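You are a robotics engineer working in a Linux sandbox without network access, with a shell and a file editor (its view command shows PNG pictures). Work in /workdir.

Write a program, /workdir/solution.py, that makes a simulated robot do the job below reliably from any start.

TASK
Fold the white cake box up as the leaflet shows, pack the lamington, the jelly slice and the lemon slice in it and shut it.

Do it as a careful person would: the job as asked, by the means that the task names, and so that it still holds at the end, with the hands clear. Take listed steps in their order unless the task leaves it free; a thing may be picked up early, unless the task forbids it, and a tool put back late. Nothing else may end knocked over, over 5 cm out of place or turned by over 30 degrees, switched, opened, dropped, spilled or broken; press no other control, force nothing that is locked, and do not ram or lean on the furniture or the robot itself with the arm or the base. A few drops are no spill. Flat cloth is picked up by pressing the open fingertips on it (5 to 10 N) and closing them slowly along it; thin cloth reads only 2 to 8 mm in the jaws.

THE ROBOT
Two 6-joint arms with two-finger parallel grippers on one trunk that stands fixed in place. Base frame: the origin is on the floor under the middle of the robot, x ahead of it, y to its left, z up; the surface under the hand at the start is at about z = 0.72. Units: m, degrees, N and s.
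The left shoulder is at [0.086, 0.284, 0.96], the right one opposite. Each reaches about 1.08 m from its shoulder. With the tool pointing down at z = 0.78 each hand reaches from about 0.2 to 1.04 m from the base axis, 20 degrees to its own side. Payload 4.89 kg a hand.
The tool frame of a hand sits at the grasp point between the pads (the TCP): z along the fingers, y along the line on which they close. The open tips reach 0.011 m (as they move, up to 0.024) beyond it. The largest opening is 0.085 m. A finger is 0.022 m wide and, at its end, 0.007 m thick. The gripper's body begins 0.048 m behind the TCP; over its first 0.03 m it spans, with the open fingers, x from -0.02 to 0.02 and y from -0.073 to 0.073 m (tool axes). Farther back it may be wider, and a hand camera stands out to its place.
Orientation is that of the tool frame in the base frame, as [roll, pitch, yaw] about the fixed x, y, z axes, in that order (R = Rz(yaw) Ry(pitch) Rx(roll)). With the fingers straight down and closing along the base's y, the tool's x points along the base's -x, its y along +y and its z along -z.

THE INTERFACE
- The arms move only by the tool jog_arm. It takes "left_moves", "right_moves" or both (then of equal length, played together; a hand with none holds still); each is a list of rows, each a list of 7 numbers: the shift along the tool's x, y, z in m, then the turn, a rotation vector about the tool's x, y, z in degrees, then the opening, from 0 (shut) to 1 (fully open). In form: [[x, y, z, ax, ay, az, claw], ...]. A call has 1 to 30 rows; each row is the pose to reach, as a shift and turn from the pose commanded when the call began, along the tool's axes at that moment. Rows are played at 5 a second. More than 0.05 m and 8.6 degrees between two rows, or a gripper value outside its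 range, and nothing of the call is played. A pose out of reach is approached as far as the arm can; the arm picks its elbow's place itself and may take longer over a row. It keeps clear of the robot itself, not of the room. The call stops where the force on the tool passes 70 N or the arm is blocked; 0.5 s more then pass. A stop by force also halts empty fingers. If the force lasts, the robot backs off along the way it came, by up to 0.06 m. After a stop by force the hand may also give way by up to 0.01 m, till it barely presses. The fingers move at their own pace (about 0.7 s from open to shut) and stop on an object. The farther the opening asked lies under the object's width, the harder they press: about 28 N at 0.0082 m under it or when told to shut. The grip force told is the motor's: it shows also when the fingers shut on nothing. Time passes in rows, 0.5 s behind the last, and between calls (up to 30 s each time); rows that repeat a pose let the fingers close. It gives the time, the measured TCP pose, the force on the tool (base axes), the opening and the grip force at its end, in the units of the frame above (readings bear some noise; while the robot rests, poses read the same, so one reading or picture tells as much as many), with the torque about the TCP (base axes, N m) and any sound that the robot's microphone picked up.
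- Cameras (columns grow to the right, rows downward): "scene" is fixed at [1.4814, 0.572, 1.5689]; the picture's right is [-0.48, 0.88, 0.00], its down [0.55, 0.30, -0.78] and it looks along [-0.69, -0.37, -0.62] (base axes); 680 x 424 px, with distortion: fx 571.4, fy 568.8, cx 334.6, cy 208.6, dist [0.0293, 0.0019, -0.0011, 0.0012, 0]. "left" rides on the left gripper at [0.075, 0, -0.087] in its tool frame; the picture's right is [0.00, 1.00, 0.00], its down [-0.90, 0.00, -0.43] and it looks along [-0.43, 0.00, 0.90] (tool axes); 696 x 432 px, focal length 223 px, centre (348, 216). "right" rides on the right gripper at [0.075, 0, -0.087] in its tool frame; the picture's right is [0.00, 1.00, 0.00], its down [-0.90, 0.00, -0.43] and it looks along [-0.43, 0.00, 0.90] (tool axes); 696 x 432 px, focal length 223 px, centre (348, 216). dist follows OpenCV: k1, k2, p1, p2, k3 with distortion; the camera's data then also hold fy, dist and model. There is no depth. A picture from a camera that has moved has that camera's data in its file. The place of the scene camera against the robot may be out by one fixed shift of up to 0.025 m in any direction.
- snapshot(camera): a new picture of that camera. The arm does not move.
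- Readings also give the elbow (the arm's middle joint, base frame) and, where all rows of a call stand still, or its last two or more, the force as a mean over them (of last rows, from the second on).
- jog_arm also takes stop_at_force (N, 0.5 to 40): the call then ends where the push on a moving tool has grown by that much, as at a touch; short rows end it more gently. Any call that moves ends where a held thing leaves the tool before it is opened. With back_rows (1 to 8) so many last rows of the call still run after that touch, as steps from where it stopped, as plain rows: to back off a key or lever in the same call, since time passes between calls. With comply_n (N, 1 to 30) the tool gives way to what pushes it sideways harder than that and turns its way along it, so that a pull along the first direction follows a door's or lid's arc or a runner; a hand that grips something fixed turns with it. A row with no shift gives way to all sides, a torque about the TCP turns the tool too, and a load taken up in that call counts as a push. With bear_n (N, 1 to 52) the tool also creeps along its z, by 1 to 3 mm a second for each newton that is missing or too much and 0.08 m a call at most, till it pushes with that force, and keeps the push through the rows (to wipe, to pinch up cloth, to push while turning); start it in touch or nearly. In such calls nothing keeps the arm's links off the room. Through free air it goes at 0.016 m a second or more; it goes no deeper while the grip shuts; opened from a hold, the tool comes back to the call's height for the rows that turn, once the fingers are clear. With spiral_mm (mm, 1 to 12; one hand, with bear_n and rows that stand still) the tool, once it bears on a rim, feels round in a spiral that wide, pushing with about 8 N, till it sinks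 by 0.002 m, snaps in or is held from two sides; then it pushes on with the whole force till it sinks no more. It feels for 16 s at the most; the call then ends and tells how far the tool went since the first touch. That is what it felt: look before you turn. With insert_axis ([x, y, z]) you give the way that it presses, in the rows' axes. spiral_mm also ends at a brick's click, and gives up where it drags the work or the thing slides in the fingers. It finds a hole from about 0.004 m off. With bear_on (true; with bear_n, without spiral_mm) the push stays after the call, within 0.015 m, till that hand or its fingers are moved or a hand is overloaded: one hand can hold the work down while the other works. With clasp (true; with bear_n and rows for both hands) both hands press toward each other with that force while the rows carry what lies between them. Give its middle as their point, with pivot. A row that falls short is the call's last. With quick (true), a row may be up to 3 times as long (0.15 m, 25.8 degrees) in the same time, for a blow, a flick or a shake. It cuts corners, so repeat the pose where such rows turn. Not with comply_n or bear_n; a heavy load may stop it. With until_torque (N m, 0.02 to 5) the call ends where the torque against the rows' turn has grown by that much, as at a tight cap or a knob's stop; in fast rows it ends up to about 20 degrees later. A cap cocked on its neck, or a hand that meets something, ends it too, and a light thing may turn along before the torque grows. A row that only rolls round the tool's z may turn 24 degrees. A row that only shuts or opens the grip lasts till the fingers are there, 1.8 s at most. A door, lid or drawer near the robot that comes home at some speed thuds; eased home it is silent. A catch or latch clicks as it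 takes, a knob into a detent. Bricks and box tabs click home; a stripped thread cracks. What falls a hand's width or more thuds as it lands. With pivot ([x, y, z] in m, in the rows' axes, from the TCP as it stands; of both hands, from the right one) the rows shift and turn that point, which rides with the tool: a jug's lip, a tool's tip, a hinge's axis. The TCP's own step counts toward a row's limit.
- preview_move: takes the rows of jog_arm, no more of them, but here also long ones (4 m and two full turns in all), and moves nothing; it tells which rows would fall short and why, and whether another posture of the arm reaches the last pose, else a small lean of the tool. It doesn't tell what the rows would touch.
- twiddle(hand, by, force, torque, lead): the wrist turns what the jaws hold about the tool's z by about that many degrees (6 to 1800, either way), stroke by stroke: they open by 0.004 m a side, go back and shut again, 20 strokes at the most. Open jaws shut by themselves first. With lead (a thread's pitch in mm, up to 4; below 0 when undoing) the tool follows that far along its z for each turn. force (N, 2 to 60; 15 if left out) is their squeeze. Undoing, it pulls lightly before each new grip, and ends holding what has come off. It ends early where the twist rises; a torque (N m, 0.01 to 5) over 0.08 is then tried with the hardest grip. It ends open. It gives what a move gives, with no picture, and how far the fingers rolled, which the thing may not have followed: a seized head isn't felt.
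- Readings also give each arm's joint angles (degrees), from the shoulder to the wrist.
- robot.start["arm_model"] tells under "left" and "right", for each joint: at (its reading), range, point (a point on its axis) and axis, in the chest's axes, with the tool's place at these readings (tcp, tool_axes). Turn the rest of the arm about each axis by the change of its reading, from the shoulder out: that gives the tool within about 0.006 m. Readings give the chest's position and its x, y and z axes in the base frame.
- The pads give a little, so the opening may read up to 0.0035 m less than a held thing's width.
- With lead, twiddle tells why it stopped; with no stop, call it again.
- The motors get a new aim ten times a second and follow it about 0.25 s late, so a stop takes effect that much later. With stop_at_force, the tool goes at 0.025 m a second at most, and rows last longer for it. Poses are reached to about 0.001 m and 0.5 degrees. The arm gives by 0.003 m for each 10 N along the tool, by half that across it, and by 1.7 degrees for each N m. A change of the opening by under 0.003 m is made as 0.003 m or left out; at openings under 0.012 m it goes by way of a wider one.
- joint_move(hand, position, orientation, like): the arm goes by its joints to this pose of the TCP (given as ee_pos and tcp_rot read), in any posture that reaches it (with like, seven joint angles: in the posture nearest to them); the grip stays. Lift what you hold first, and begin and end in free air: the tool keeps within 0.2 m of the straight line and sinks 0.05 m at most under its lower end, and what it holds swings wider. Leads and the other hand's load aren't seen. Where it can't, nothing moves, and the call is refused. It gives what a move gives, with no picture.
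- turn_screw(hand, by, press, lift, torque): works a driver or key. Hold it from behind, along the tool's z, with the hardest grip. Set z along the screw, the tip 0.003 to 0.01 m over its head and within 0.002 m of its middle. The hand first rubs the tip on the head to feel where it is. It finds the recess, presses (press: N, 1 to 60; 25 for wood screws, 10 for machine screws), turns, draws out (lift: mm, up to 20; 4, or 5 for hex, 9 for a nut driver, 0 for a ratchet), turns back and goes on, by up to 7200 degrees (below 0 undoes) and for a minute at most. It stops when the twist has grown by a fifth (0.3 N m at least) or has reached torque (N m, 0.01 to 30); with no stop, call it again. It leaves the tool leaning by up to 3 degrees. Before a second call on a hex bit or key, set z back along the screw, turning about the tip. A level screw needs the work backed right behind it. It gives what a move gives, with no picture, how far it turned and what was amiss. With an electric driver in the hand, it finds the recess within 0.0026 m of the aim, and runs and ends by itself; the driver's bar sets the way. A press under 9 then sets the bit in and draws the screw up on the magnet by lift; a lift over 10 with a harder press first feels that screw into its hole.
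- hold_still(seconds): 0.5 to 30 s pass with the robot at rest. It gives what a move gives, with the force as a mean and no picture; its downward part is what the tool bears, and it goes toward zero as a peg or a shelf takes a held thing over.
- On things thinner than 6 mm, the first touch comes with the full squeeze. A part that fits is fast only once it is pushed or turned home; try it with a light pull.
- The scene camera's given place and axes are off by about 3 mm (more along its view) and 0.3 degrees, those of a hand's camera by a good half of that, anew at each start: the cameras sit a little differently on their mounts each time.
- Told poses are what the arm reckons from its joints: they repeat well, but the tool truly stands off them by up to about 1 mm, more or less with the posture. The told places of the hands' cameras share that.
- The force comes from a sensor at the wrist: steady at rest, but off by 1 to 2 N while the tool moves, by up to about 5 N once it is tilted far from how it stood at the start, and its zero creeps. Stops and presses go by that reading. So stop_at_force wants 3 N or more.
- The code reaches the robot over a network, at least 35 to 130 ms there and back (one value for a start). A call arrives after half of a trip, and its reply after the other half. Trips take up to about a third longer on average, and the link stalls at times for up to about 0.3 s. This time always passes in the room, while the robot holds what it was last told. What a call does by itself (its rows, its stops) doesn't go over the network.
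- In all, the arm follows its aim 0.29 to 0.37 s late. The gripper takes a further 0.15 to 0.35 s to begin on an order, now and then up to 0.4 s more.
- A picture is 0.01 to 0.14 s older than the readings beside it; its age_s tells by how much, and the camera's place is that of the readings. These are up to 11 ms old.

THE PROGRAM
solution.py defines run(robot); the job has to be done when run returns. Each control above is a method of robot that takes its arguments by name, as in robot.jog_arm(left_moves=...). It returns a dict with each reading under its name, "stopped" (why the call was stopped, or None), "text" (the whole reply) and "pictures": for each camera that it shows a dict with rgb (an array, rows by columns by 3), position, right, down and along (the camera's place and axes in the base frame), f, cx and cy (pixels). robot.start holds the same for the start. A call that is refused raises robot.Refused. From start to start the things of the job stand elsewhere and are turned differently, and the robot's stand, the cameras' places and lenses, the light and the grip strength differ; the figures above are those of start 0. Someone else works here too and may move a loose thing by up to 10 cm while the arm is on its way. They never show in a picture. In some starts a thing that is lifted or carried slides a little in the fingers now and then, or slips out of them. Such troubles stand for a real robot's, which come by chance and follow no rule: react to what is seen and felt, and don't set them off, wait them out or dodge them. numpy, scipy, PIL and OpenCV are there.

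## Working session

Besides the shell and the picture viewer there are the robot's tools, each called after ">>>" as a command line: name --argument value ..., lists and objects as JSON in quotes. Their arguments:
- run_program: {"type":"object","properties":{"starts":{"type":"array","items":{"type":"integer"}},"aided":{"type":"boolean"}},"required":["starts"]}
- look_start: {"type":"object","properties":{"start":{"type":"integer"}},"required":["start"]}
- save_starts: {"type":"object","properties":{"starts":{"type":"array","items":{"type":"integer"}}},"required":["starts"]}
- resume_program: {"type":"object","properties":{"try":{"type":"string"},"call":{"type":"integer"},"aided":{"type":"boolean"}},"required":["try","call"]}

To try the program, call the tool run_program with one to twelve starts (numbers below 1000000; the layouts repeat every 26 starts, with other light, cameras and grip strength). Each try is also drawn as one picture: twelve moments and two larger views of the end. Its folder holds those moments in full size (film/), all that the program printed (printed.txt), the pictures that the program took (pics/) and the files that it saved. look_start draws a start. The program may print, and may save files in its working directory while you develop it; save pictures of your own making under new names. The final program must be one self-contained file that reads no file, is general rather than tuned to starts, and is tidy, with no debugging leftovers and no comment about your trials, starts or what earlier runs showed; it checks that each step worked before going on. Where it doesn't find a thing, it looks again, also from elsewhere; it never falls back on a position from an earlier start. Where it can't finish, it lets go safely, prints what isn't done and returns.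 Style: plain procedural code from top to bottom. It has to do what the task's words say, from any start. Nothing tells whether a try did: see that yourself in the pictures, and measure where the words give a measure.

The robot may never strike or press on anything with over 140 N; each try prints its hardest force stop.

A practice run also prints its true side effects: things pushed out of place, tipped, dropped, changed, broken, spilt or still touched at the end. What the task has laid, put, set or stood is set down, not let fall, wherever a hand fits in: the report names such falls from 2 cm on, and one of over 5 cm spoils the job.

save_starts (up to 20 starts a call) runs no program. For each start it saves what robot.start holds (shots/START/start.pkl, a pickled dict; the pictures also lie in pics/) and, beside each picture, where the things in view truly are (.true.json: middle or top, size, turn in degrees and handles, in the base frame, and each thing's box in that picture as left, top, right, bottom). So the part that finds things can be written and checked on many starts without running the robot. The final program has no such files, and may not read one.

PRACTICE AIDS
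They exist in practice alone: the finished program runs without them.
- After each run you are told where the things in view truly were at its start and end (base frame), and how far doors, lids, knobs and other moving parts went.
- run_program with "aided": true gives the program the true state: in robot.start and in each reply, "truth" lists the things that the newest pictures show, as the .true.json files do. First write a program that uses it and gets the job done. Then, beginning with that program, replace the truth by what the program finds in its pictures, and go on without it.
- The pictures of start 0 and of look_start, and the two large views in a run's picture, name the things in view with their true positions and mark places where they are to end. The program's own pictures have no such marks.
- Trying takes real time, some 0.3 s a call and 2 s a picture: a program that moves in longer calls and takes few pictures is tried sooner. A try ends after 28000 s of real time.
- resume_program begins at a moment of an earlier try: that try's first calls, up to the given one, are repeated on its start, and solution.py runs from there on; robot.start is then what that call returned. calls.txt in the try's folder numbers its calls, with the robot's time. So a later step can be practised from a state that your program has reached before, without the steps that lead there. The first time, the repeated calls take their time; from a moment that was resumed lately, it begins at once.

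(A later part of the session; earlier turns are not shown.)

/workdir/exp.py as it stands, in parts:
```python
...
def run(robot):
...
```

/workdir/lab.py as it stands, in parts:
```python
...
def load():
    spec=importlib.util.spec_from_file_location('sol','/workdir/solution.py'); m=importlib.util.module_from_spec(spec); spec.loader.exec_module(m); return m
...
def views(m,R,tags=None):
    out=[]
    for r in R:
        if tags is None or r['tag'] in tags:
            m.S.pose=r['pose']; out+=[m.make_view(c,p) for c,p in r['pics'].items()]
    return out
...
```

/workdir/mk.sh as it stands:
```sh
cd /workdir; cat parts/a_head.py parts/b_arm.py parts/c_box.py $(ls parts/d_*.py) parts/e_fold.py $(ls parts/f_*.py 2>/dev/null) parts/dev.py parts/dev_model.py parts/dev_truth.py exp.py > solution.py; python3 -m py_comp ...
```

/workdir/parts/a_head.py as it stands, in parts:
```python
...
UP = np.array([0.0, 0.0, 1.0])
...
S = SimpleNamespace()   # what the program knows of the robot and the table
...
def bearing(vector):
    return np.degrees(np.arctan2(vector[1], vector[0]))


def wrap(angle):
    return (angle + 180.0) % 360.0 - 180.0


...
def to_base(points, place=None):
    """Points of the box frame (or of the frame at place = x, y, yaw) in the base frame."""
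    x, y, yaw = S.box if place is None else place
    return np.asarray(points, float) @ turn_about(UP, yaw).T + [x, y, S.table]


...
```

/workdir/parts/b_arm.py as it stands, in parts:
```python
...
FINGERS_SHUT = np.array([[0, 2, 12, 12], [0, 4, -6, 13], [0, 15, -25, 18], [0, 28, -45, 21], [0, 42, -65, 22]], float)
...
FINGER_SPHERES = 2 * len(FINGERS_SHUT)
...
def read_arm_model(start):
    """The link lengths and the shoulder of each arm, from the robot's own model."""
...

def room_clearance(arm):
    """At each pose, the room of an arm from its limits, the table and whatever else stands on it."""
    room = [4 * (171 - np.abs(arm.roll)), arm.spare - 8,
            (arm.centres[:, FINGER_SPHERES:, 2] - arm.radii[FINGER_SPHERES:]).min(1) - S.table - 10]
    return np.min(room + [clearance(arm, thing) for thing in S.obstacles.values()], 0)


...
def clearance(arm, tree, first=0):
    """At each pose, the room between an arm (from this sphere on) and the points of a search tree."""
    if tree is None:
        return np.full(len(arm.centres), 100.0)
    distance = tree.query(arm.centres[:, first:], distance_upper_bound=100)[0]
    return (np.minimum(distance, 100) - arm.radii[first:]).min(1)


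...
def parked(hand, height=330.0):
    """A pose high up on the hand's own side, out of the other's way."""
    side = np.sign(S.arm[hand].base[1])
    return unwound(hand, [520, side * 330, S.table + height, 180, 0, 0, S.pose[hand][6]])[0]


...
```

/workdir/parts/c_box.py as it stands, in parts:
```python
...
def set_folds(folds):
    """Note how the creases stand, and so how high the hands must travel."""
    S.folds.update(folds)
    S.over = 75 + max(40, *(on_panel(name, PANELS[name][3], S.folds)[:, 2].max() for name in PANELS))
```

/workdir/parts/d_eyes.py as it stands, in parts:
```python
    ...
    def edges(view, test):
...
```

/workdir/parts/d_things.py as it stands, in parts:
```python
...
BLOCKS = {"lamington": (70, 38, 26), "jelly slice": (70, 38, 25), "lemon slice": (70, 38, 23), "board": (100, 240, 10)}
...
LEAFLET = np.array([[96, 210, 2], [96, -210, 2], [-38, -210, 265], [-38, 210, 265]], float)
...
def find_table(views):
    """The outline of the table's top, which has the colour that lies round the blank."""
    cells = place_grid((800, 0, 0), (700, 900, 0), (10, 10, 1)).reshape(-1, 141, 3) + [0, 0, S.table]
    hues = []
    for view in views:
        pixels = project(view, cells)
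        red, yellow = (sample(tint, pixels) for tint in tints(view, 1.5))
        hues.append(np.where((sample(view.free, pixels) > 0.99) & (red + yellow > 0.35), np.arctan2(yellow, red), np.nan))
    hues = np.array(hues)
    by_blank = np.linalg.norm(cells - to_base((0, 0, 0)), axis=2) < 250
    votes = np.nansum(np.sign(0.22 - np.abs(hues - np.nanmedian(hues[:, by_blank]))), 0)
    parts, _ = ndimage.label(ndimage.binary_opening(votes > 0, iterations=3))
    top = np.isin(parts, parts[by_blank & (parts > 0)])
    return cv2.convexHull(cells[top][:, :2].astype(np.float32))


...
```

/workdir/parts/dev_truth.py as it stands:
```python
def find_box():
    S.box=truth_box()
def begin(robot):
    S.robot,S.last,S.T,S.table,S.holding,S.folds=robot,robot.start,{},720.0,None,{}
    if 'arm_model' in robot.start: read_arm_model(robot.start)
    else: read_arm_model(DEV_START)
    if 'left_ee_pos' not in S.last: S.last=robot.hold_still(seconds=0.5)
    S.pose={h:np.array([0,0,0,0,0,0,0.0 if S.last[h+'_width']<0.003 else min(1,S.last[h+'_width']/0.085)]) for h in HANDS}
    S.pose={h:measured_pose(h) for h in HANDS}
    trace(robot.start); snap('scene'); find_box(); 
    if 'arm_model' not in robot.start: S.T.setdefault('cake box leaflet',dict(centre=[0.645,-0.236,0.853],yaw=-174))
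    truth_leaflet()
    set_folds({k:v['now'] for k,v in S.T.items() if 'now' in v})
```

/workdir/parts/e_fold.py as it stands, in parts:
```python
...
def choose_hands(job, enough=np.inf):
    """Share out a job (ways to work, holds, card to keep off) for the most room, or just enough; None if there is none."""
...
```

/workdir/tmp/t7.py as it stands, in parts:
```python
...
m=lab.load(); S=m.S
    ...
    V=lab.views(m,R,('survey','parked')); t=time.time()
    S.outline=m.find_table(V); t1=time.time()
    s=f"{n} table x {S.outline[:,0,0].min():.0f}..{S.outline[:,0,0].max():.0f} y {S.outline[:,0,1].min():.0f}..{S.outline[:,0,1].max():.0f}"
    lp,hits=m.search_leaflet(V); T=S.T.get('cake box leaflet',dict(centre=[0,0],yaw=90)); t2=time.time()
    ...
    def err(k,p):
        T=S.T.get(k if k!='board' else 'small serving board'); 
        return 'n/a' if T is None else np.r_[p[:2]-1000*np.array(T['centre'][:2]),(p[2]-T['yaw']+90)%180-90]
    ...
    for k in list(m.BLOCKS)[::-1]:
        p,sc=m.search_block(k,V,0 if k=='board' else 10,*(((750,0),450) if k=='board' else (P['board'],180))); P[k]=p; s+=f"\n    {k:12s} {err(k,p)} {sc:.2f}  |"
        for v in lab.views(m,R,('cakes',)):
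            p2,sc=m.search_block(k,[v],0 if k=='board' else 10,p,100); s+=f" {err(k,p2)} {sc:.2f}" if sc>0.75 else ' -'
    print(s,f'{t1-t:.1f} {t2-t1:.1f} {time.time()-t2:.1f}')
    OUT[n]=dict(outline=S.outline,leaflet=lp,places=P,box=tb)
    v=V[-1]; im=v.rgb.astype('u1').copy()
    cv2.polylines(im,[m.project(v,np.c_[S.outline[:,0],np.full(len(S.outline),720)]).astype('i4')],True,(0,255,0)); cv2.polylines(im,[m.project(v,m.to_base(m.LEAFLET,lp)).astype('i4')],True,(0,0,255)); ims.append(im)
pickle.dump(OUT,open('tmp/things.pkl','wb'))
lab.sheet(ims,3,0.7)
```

View /workdir/tmp/m.png

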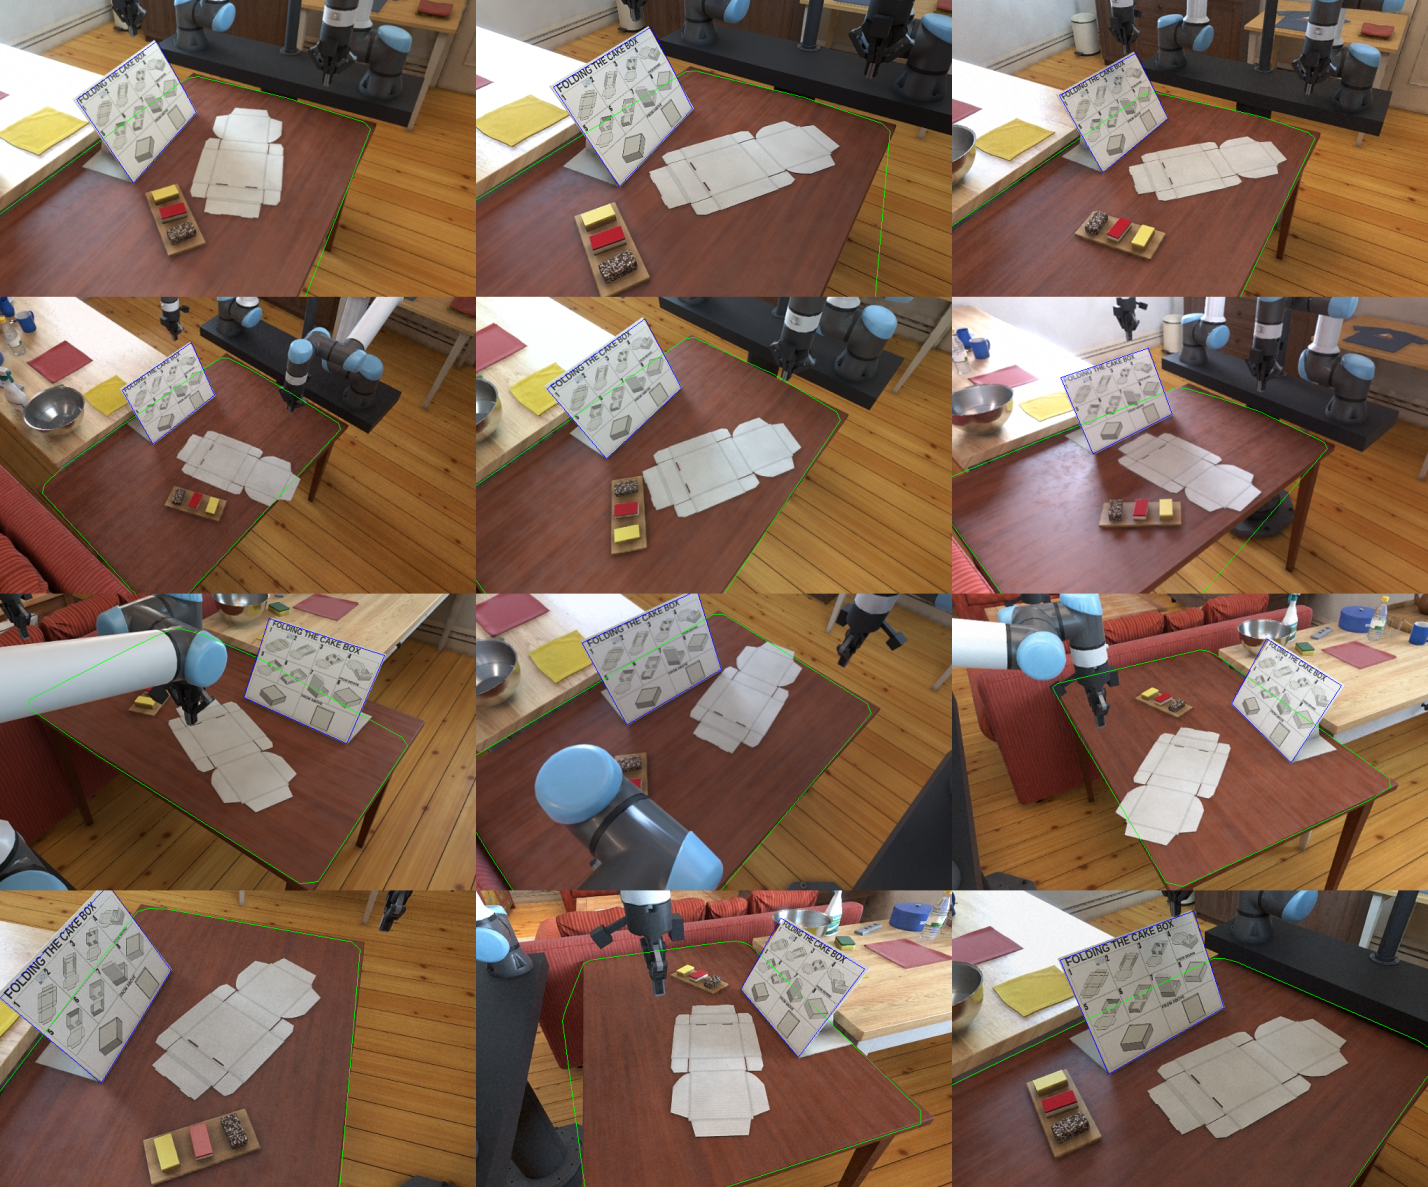

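```bash
cd /workdir && python3 - <<'EOF'
s=open('parts/d_things.py').read()
a=s.index("    top = np.isin(parts")
s=s[:a]+'''    top = np.ma.array(cells[..., :2], mask=np.repeat(~np.isin(parts, parts[by_blank & (parts > 0)])[..., None], 2, 2))
    return np.array([[np.ma.median(end(top[..., k], 1 - k)) for k in (0, 1)] for end in (np.ma.min, np.ma.max)])


def on_table(points):
    """How far each point lies inside the table's edges."""
    return np.minimum(points[..., :2] - S.corners[0], S.corners[1] - points[..., :2]).min(-1)


def note_obstacles():
    """Search trees of the leaflet with its stand, and of the board with the cakes that lie about."""
    share = np.linspace(0, 1, 22)[:, None]
    sheet = np.vstack([np.linspace(a, b, 30) for a, b in zip(LEAFLET[0] * share + LEAFLET[3] * (1 - share),
                                                             LEAFLET[1] * share + LEAFLET[2] * (1 - share))])
    S.obstacles = {"leaflet": cKDTree(to_base(np.vstack([sheet, sheet[::3] * [1.4, 1, 0] - [38, 0, 0]]), S.leaflet))}
    for name, (place, base) in S.blocks.items():
        length, width, height = BLOCKS[name]
        if name not in S.packed:
            top = np.mgrid[-length / 2:length / 2:11j, -width / 2:width / 2:complex(width // 9 + 1), :1].reshape(3, -1).T
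            S.obstacles[name] = cKDTree(to_base(top + (base + height) * UP, place))
'''
s=s.replace('"""The outline of the table\'s top, which has the colour that lies round the blank."""','"""The near right and far left corners of the table\'s top, which has the colour that lies round the blank."""')
open('parts/d_things.py','w').write(s)
s=open('tmp/t7.py').read()
s=s.replace("S.outline=m.find_table(V)","S.corners=m.find_table(V)").replace("""table x {S.outline[:,0,0].min():.0f}..{S.outline[:,0,0].max():.0f} y {S.outline[:,0,1].min():.0f}..{S.outline[:,0,1].max():.0f}""","table {S.corners.T.tolist()}").replace("outline=S.outline","corners=S.corners")
s=s.replace("        for v in lab.views(m,R,('cakes',)):","        for v in []:").replace("\\n    {k:12s} {err(k,p)} {sc:.2f}  |"," {sc:.2f}")
s=s[:s.index("    v=V[-1]")]+"pickle.dump(OUT,open('tmp/things.pkl','wb'))\n"
open('tmp/t7.py','w').write(s)
EOF
sh mk.sh; python3 tmp/t7.py; python3 - <<'EOF'
import json,glob,numpy as np
for n in range(26):
    T={}
    for f in glob.glob(f'/workdir/shots/{n}/pics/*.true.json'):
        for t in json.load(open(f))['things']: T[t['name']]=t
    print(n,*[f"{k[:9]} {np.round(1000*np.array(T[k]['centre'][:2])).astype(int).tolist()} {T[k]['yaw']:.0f}" if k in T else '-' for k in ('white cake box','cake box leaflet','jelly slice')])
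EOF
```

```text
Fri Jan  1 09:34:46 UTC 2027
0 table [[180.0, 1350.0], [-340.0, 440.0]] leaflet [-0.  -2.3] -0.0 hits 240 0.95 1.00 1.00 0.99 0.0 2.4 9.5
1 table [[180.0, 1350.0], [-380.0, 390.0]] leaflet [ 1.3 -2.6] 0.4 hits 216 0.96 1.00 1.00 1.00 0.0 2.4 9.1
3 table [[230.0, 1400.0], [-440.0, 340.0]] leaflet [ 0.2 -1.6] 0.0 hits 285 0.78 0.99 0.96 0.99 0.1 2.2 8.8
4 table [[180.0, 1350.0], [-340.0, 440.0]] leaflet [-0.3 -0.7] 0.8 hits 290 0.83 1.00 0.98 1.00 0.0 2.2 9.4
7 table [[220.0, 1400.0], [-300.0, 490.0]] leaflet [0.2 0.4] -0.1 hits 259 0.92 1.00 1.00 0.99 0.0 2.2 8.0
8 table [[170.0, 1330.0], [-340.0, 440.0]] leaflet [ 1.4 -1.6] 0.3 hits 225 0.80 1.00 0.95 0.97 0.0 2.2 8.1
9 table [[500.0, 1150.0], [-690.0, 500.0]] leaflet [1120.7 -322.9] 178.7 hits 277 0.97 1.00 1.00 0.99 0.0 2.4 8.7
11 table [[410.0, 1165.0], [-570.0, 600.0]] leaflet [ 2.4 -0.1] 0.3 hits 279 0.96 1.00 1.00 0.92 0.1 3.9 10.8
13 table [[550.0, 1340.0], [-640.0, 550.0]] leaflet [1237.6 -202.6] 174.3 hits 207 0.82 0.93 0.96 0.94 0.0 2.7 10.1
15 table [[510.0, 1235.0], [-670.0, 500.0]] leaflet [1169.8 -182. ] 177.4 hits 259 0.91 1.00 0.95 0.80 0.1 3.0 8.7
21 table [[310.0, 1090.0], [-580.0, 600.0]] leaflet [ 0.6 -0.4] -0.0 hits 239 0.96 0.99 1.00 0.98 0.0 3.0 9.5
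22 table [[150.0, 1300.0], [-490.0, 290.0]] leaflet [-0.5 -2.8] 0.2 hits 253 0.89 1.00 1.00 0.99 0.0 2.4 8.1
0 white cak [630, 129] 111 cake box  [645, -236] -174 jelly sli [900, 65] 139
1 white cak [637, 49] 58 cake box  [653, -267] -173 jelly sli [1002, -35] 148
2 white cak [620, 78] 103 cake box  [623, -217] -170 jelly sli [933, 187] 165
3 white cak [667, 8] 47 cake box  [616, -332] 179 jelly sli [1031, -19] 4
4 white cak [721, 145] 16 cake box  [659, -255] -180 jelly sli [957, 211] 21
5 white cak [617, 148] 105 cake box  [696, -281] -179 jelly sli [917, 25] 170
6 white cak [679, -128] 93 cake box  [724, -395] 179 jelly sli [878, 95] -169
7 white cak [747, 223] 63 cake box  [726, -176] -176 jelly sli [1017, 138] -44
8 white cak [685, 86] 5 cake box  [658, -242] -177 jelly sli [940, 238] 44
9 white cak [807, -166] 155 - jelly sli [833, 160] 107
10 white cak [744, -10] 17 cake box  [650, -347] 180 jelly sli [970, -67] 173
11 white cak [766, -252] -166 - jelly sli [778, 230] 50
12 white cak [630, 122] 98 cake box  [579, -179] -174 jelly sli [962, 135] 159
13 white cak [807, -226] 134 - jelly sli [913, 157] 19
14 white cak [680, 43] 77 cake box  [623, -246] 180 jelly sli [985, 95] 159
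15 white cak [834, -195] 155 - jelly sli [798, 115] -59
16 white cak [671, 44] 60 cake box  [631, -282] 177 jelly sli [930, 184] -91
17 - - -
18 white cak [866, -181] 156 - jelly sli [811, 167] 160
19 white cak [765, -241] 135 - jelly sli [890, 151] -24
20 white cak [582, 28] 23 cake box  [769, -249] -164 jelly sli [905, 32] 126
21 white cak [700, -149] 164 - jelly sli [758, 241] 29
22 white cak [609, -41] 79 cake box  [604, -352] 178 jelly sli [962, -246] 162
23 white cak [650, 108] 122 cake box  [638, -253] 179 jelly sli [984, 26] -172
24 white cak [755, 82] 70 cake box  [794, -207] 179 jelly sli [1030, 99] -9
25 white cak [503, 59] 123 cake box  [743, -255] -170 jelly sli [899, 146] 42
```

```bash
cd /workdir && python3 - <<'EOF'
s=open('parts/b_arm.py').read()
s=s.replace('''def room_clearance(arm):
    """At each pose, the room of an arm from its limits, the table and whatever else stands on it."""
    room = [4 * (171 - np.abs(arm.roll)), arm.spare - 8,
            (arm.centres[:, FINGER_SPHERES:, 2] - arm.radii[FINGER_SPHERES:]).min(1) - S.table - 10]
    return np.min(room + [clearance(arm, thing) for thing in S.obstacles.values()], 0)
''','''def room_clearance(arm, touched=()):
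    """At each pose, the room of an arm from its limits and the things about; fingers that are down need table under them."""
    tips = arm.centres[:, [0, len(FINGERS_SHUT)]]
    room = [4 * (171 - np.abs(arm.roll)), arm.spare - 8,
            (arm.centres[:, FINGER_SPHERES:, 2] - arm.radii[FINGER_SPHERES:]).min(1) - S.table - 10,
            np.where(tips[..., 2] < S.table + 20, on_table(tips) - 10, 100).min(1)]
    return np.min(room + [clearance(arm, tree) for name, tree in S.obstacles.items() if name not in touched], 0)
''')
open('parts/b_arm.py','w').write(s)
EOF
cat > world.py <<'EOF'
# offline world of a layout, from truth files and the survey results
import json,glob,pickle,numpy as np
TH=pickle.load(open('/workdir/tmp/things.pkl','rb'))
def load_world(m,n):
    S=m.S; T={}
    m.read_arm_model(pickle.load(open(f'/workdir/shots/{n}/start.pkl','rb')))
    for f in glob.glob(f'/workdir/shots/{n}/pics/*.true.json'):
        for t in json.load(open(f))['things']: T[t['name']]=t
    P=lambda k,d=0:np.r_[1000*np.array(T[k]['centre'][:2]),m.wrap(T[k]['yaw']+d)]
    S.table=720.0; S.box=P('white cake box',-90); S.folds={}; m.set_folds({}); S.packed=[]; S.holding=None; S.layout=None; S.locked=False
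    S.blocks={k:(P(k),10) for k in m.CAKES}
    a,b=P('lamington'),P('lemon slice'); S.blocks['board']=(np.r_[(a+b)[:2]/2,m.bearing(a-b)+90],0)
    if n in TH: S.leaflet,S.corners=TH[n]['leaflet'],TH[n]['corners']
    elif 'cake box leaflet' in T:
        S.leaflet=P('cake box leaflet',-90); y=S.leaflet[1]-110; S.corners=np.array([[200,y],[1350,y+780]])
    else: S.leaflet=np.array([1190,-200,177.0]); S.corners=np.array([[520,-660],[1300,510]])
    m.note_obstacles()
    S.pose={h:np.zeros(7) for h in m.HANDS}; S.pose={h:m.parked(h) for h in m.HANDS}
LAYOUTS=[i for i in range(26) if i!=17]
EOF
cat > tmp/feas.py <<'EOF'
import sys; sys.path.insert(0,'.')
import lab,world, numpy as np, time
from multiprocessing import Pool
m=lab.load(); S=m.S
def scores(enough=15):
    S.folds={}; m.set_folds({}); out=[]
    for name,job,_,after in m.STEPS:
        c=m.choose_hands(job(name),enough); out.append('  - ' if c is None else f"{c.worker[0]}{c.score:3.0f}"); m.set_folds(after)
    return out
def one(n):
    world.load_world(m,n); t=time.time(); o=scores()
    return f"{n:2d} {str(S.box.round()):20s} {' '.join(o)} {time.time()-t:.1f}s"
if __name__=='__main__':
    print(' '*24,' '.join(f"{''.join(w[0] for w in s[0].split()):4s}" for s in m.STEPS))
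    for l in Pool(2).map(one,world.LAYOUTS): print(l)
EOF
sh mk.sh; OMP_NUM_THREADS=1 python3 tmp/feas.py
```

```text
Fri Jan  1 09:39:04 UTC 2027
                         ls   rs   lfe  rfe  lbe  rbe  iw   lw   rw   f    bw   l   
 0 [630. 129.  21.]     l 20 r 14 l 22 l 15 l 16 r 21 l 20 l 23 l 14 l 16 l 14 l 11 2.2s
 1 [637.  49. -32.]     l 25 r 14 l 25 l 12 l 22 l 17 r 20 l 23 r 17 l 22   -    -  2.1s
 2 [620.  78.  13.]     l 21 l  9 l 22 l 15 l 23 l 16 l 19 l 23 l 14 l 16 l  4   -  1.8s
 3 [667.   8. -43.]     l 16 r 14 l 25 l  7 l 15 l 17 r 20 l 23 r 15 l 22   -    -  2.3s
 4 [721. 145. -74.]     l 19 r 14   -  r 22 l 23 l 16   -  l 23   -    -  l 22   -  1.6s
 5 [617. 148.  15.]     l 19 r 14 l 19 l 15 l 23 l 16 l 20 l 21 r 17 l 16 l 14 l 12 2.0s
 6 [ 679. -128.    3.]  l 20   -  l 18   -  l 19   -    -  l 21 r 17 l 16 r 14 r 12 1.6s
 7 [747. 223. -27.]     l 20 r 14 l 24 l  8 l 20 r 16   -  l 21 r 15 l 25   -    -  1.7s
 8 [685.  86. -85.]     l 19 r 14 r 19   -  l 21 l 23 l  7 l 23 l 17   -  l 21   -  2.4s
 9 [ 807. -166.   65.]  l 25 r  9   -    -  r 21 r 18   -    -  r 13 r 25   -    -  1.1s
10 [744. -10. -73.]     l 16 r 13   -    -  l 15 l 17   -  l 23 l 17   -    -    -  1.5s
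11 [ 766. -252.  104.]  r 20 r  9   -  r  4 r 22   -    -    -    -    -  r 22 r  1 1.1s
12 [630. 122.   8.]     l 18 l  9 l 25 l 24 l 23 l 16 l 19 l 17 l  4 l 16 l 12   -  1.4s
13 [ 807. -226.   44.]  l 25 r 14   -    -  r  5 r 17   -    -  r 13   -    -    -  1.0s
14 [680.  43. -13.]     l 20   -  l 25 l 24 l 22 l 16   -  l 23 l 14 l 22 l  9 r 12 1.4s
15 [ 834. -195.   65.]  l 25   -    -    -  r 17 r 17   -    -  r  4 r 12   -    -  0.9s
16 [671.  44. -30.]     l 25 l  9 l 20 l 14 l 22 l 15   -  l 21 r 17 l 22   -    -  2.0s
18 [ 866. -181.   66.]  l 21   -    -    -  r 17   -    -    -  r  3   -    -    -  0.8s
19 [ 765. -241.   45.]  l 19 r 14   -    -  r 17 r 17   -    -  r 13   -  r 14 r  3 1.1s
20 [582.  28. -67.]     l 19 r 14 r 18 r 25 l 15 l 17 l  7 l 21 l 17 l 22 l 21 l 12 3.0s
21 [ 700. -149.   74.]  l 19 r 14 l 22 r 14 r 23 r 17 l 20 l 15 r 17 r 25 r 22 r  1 1.9s
22 [609. -41. -11.]     l 20   -  l 19 l 24 l 23 l 18 r 20 l 23 r 17 l 22 r 14 r 12 1.7s
23 [650. 108.  32.]     l 25 r 14 l 22 l 15 l 20   -  l 20 l 17 l 14 l 25   -  l 12 2.1s
24 [755.  82. -20.]     l 20   -    -    -  l 16 l 12   -  l 21 r 17 l 22   -    -  1.5s
25 [503.  59.  33.]     l 15 r 14 l 22 l 15 l 20 r 17 l 20 l 23 r 17   -    -  r 12 2.2s
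```

```bash
cd /workdir && cat > tmp/map.py <<'EOF'
import sys; sys.path.insert(0,'.')
import lab,world, numpy as np, time, pickle
from multiprocessing import Pool
m=lab.load(); S=m.S
def one(p):
    world.load_world(m,0); S.obstacles={}; S.corners=np.array([[0,-2000],[2000,2000]]); S.box=np.array(p,float); out=[]
    for name,job,_,after in m.STEPS:
        if name in('inner wall','left wing','right wing','flap','back wall','lid','left front ear','right front ear'):
            c=m.choose_hands(job(name),10); out.append(0 if c is None else c.score)
        m.set_folds(after)
    return out
if __name__=='__main__':
    X=(450,530,610,690,770); Y=(0,100,200); A=range(-120,121,30)
    P=[(x,y,a) for a in A for y in Y for x in X]
    R=dict(zip(P,Pool(2).map(one,P))); pickle.dump(R,open('tmp/map.pkl','wb'))
    print('eEiwWfbl',X)
    for a in A:
        print(f'{a:4d}',' | '.join(' '.join(''.join(ch if v>=8 else '.' for ch,v in zip('eEiwWfbl',R[x,y,a])) for x in X) for y in Y))
EOF
OMP_NUM_THREADS=1 python3 tmp/map.py
```

```text
eEiwWfbl (450, 530, 610, 690, 770)
-120 eEiwWfbl eEiwWfbl eEiwWfbl eEiwWfbl eEi.Wf.l | eEiwWfbl eEiwWfbl eEiwWfbl eEiwWfbl eEi..f.l | eEiwWfbl eEiwWfbl eEiwWfbl eEi..fbl .Ei.....
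 -90 eEiwWfbl eEiwWfbl eEiwWfbl eEiwWfb. .EiwWf.. | eEiwWfbl eEiwWfbl eEiwWfbl eEiwWfb. .Eiw.fb. | eEiw.fbl eEiwWfbl eEiwWfb. eEiw.fb. .Ei...b.
 -60 eEiwWf.l eEiwWf.l eEiwWfbl .EiwWf.. .EiwWf.. | eEiwW... eEiwW..l eEiwWfbl eEiwWfbl .EiwWf.. | eEiw.... eEiwW... eEiwWfb. eEiwWfb. .E.w.fbl
 -30 eEiwWf.l eEiwWf.l eEiwWf.l eE.wWf.. .E.wWf.. | eEi.W... eEiwWf.. eEiwWf.l eE.wWf.l .E.wWf.. | eEi.W... eEiwW... eEiwW..l eE.wWf.l e..wWf..
   0 eEiwWfbl eEiwWfbl eE.wWfbl eE.wWf.. ...wWf.. | eEi.Wfbl eEi.Wfbl eEiwWfbl eE.wWfbl e..wWf.. | eEi.W... eEi.Wf.l eEiwWf.l eE.wWf.l eE.wWf..
  30 eEiwWf.l eEiwWf.l eEiwWf.l eE.wWf.. e..wWf.. | eEiwWfbl eEiwWfbl eEiwWf.l eEiwWf.l e..wWf.. | eEiwWfbl eEiwWfbl eEiwWfbl eEiwWf.. e..wWf..
  60 eEiwWf.l eEiwWf.l eEiwWfbl e.iwWf.. e.iwWf.. | eEiwWf.. eEiwWf.l eEiwWf.. eEiwWf.. e.iwWf.. | .EiwWf.. eEiwWf.. eEiwWf.. eEiwWf.. e.iwWf..
  90 eEiwWfbl eEiwWfbl eEiwWfbl eEiwWfb. e.iwWf.. | eEiwWfbl eEiwWfbl eEiwWfbl eEiwWf.. eEiwWf.. | .EiwWfbl eEiwWf.. eEiwWfb. eEiwWf.. eEiw.f..
 120 eEiwWfbl eEiwWfbl eEiwWfbl eEiwWfbl eEiw.f.l | eE.wWfbl eEiwWfbl eEiwWfbl eEiw.fbl eEiw.... | eE.wWfbl eEiwWfbl eEiwWfbl eEiw.f.. eEiw....
```

```bash
cd /workdir && cat > tmp/prof.py <<'EOF'
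import sys; sys.path.insert(0,'.')
import lab,world, numpy as np, time, cProfile,pstats
m=lab.load(); S=m.S
def go():
  for n in (1,9,4):
    world.load_world(m,n)
    for name,job,_,after in m.STEPS:
        c=m.choose_hands(job(name),8); m.set_folds(after)
cProfile.run('go()','tmp/p.out'); pstats.Stats('tmp/p.out').sort_stats('cumtime').print_stats(22)
EOF
OMP_NUM_THREADS=1 python3 tmp/prof.py | cut -c1-120 | tail -28
```

```text
   Ordered by: cumulative time
   List reduced from 277 to 22 due to restriction <22>

   ncalls  tottime  percall  cumtime  percall filename:lineno(function)
        1    0.000    0.000    3.775    3.775 {built-in method builtins.exec}
        1    0.000    0.000    3.774    3.774 <string>:1(<module>)
        1    0.002    0.002    3.774    3.774 /workdir/tmp/prof.py:4(go)
       36    0.067    0.002    2.657    0.074 /workdir/solution.py:877(choose_hands)
       34    0.006    0.000    1.235    0.036 /workdir/solution.py:859(usable_holds)
     1564    0.926    0.001    0.964    0.001 /workdir/solution.py:216(clearance)
      496    0.802    0.002    0.881    0.002 /workdir/solution.py:868(gaps)
     5562    0.155    0.000    0.716    0.000 /workdir/solution.py:84(tool_axes)
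    89385    0.171    0.000    0.649    0.000 /workdir/solution.py:65(turn_about)
      306    0.012    0.000    0.621    0.002 /workdir/solution.py:202(room_clearance)
      312    0.080    0.000    0.599    0.002 /workdir/solution.py:155(arm_spheres)
     5250    0.045    0.000    0.478    0.000 /workdir/solution.py:97(pose_at)
    89385    0.454    0.000    0.454    0.000 {Rodrigues}
     3042    0.020    0.000    0.394    0.000 /workdir/solution.py:450(on_panel)
9324/3042    0.044    0.000    0.365    0.000 /workdir/solution.py:439(panel_frame)
       12    0.001    0.000    0.356    0.030 /workdir/solution.py:1051(ear_job)
       15    0.000    0.000    0.317    0.021 /workdir/solution.py:1010(flat_job)
       33    0.021    0.001    0.239    0.007 /workdir/solution.py:850(presses)
        3    0.000    0.000    0.218    0.073 /workdir/solution.py:1202(shutting_job)
      192    0.020    0.000    0.208    0.001 /workdir/solution.py:1035(ear_paths)
     2442    0.013    0.000    0.196    0.000 /workdir/solution.py:961(pad)
```

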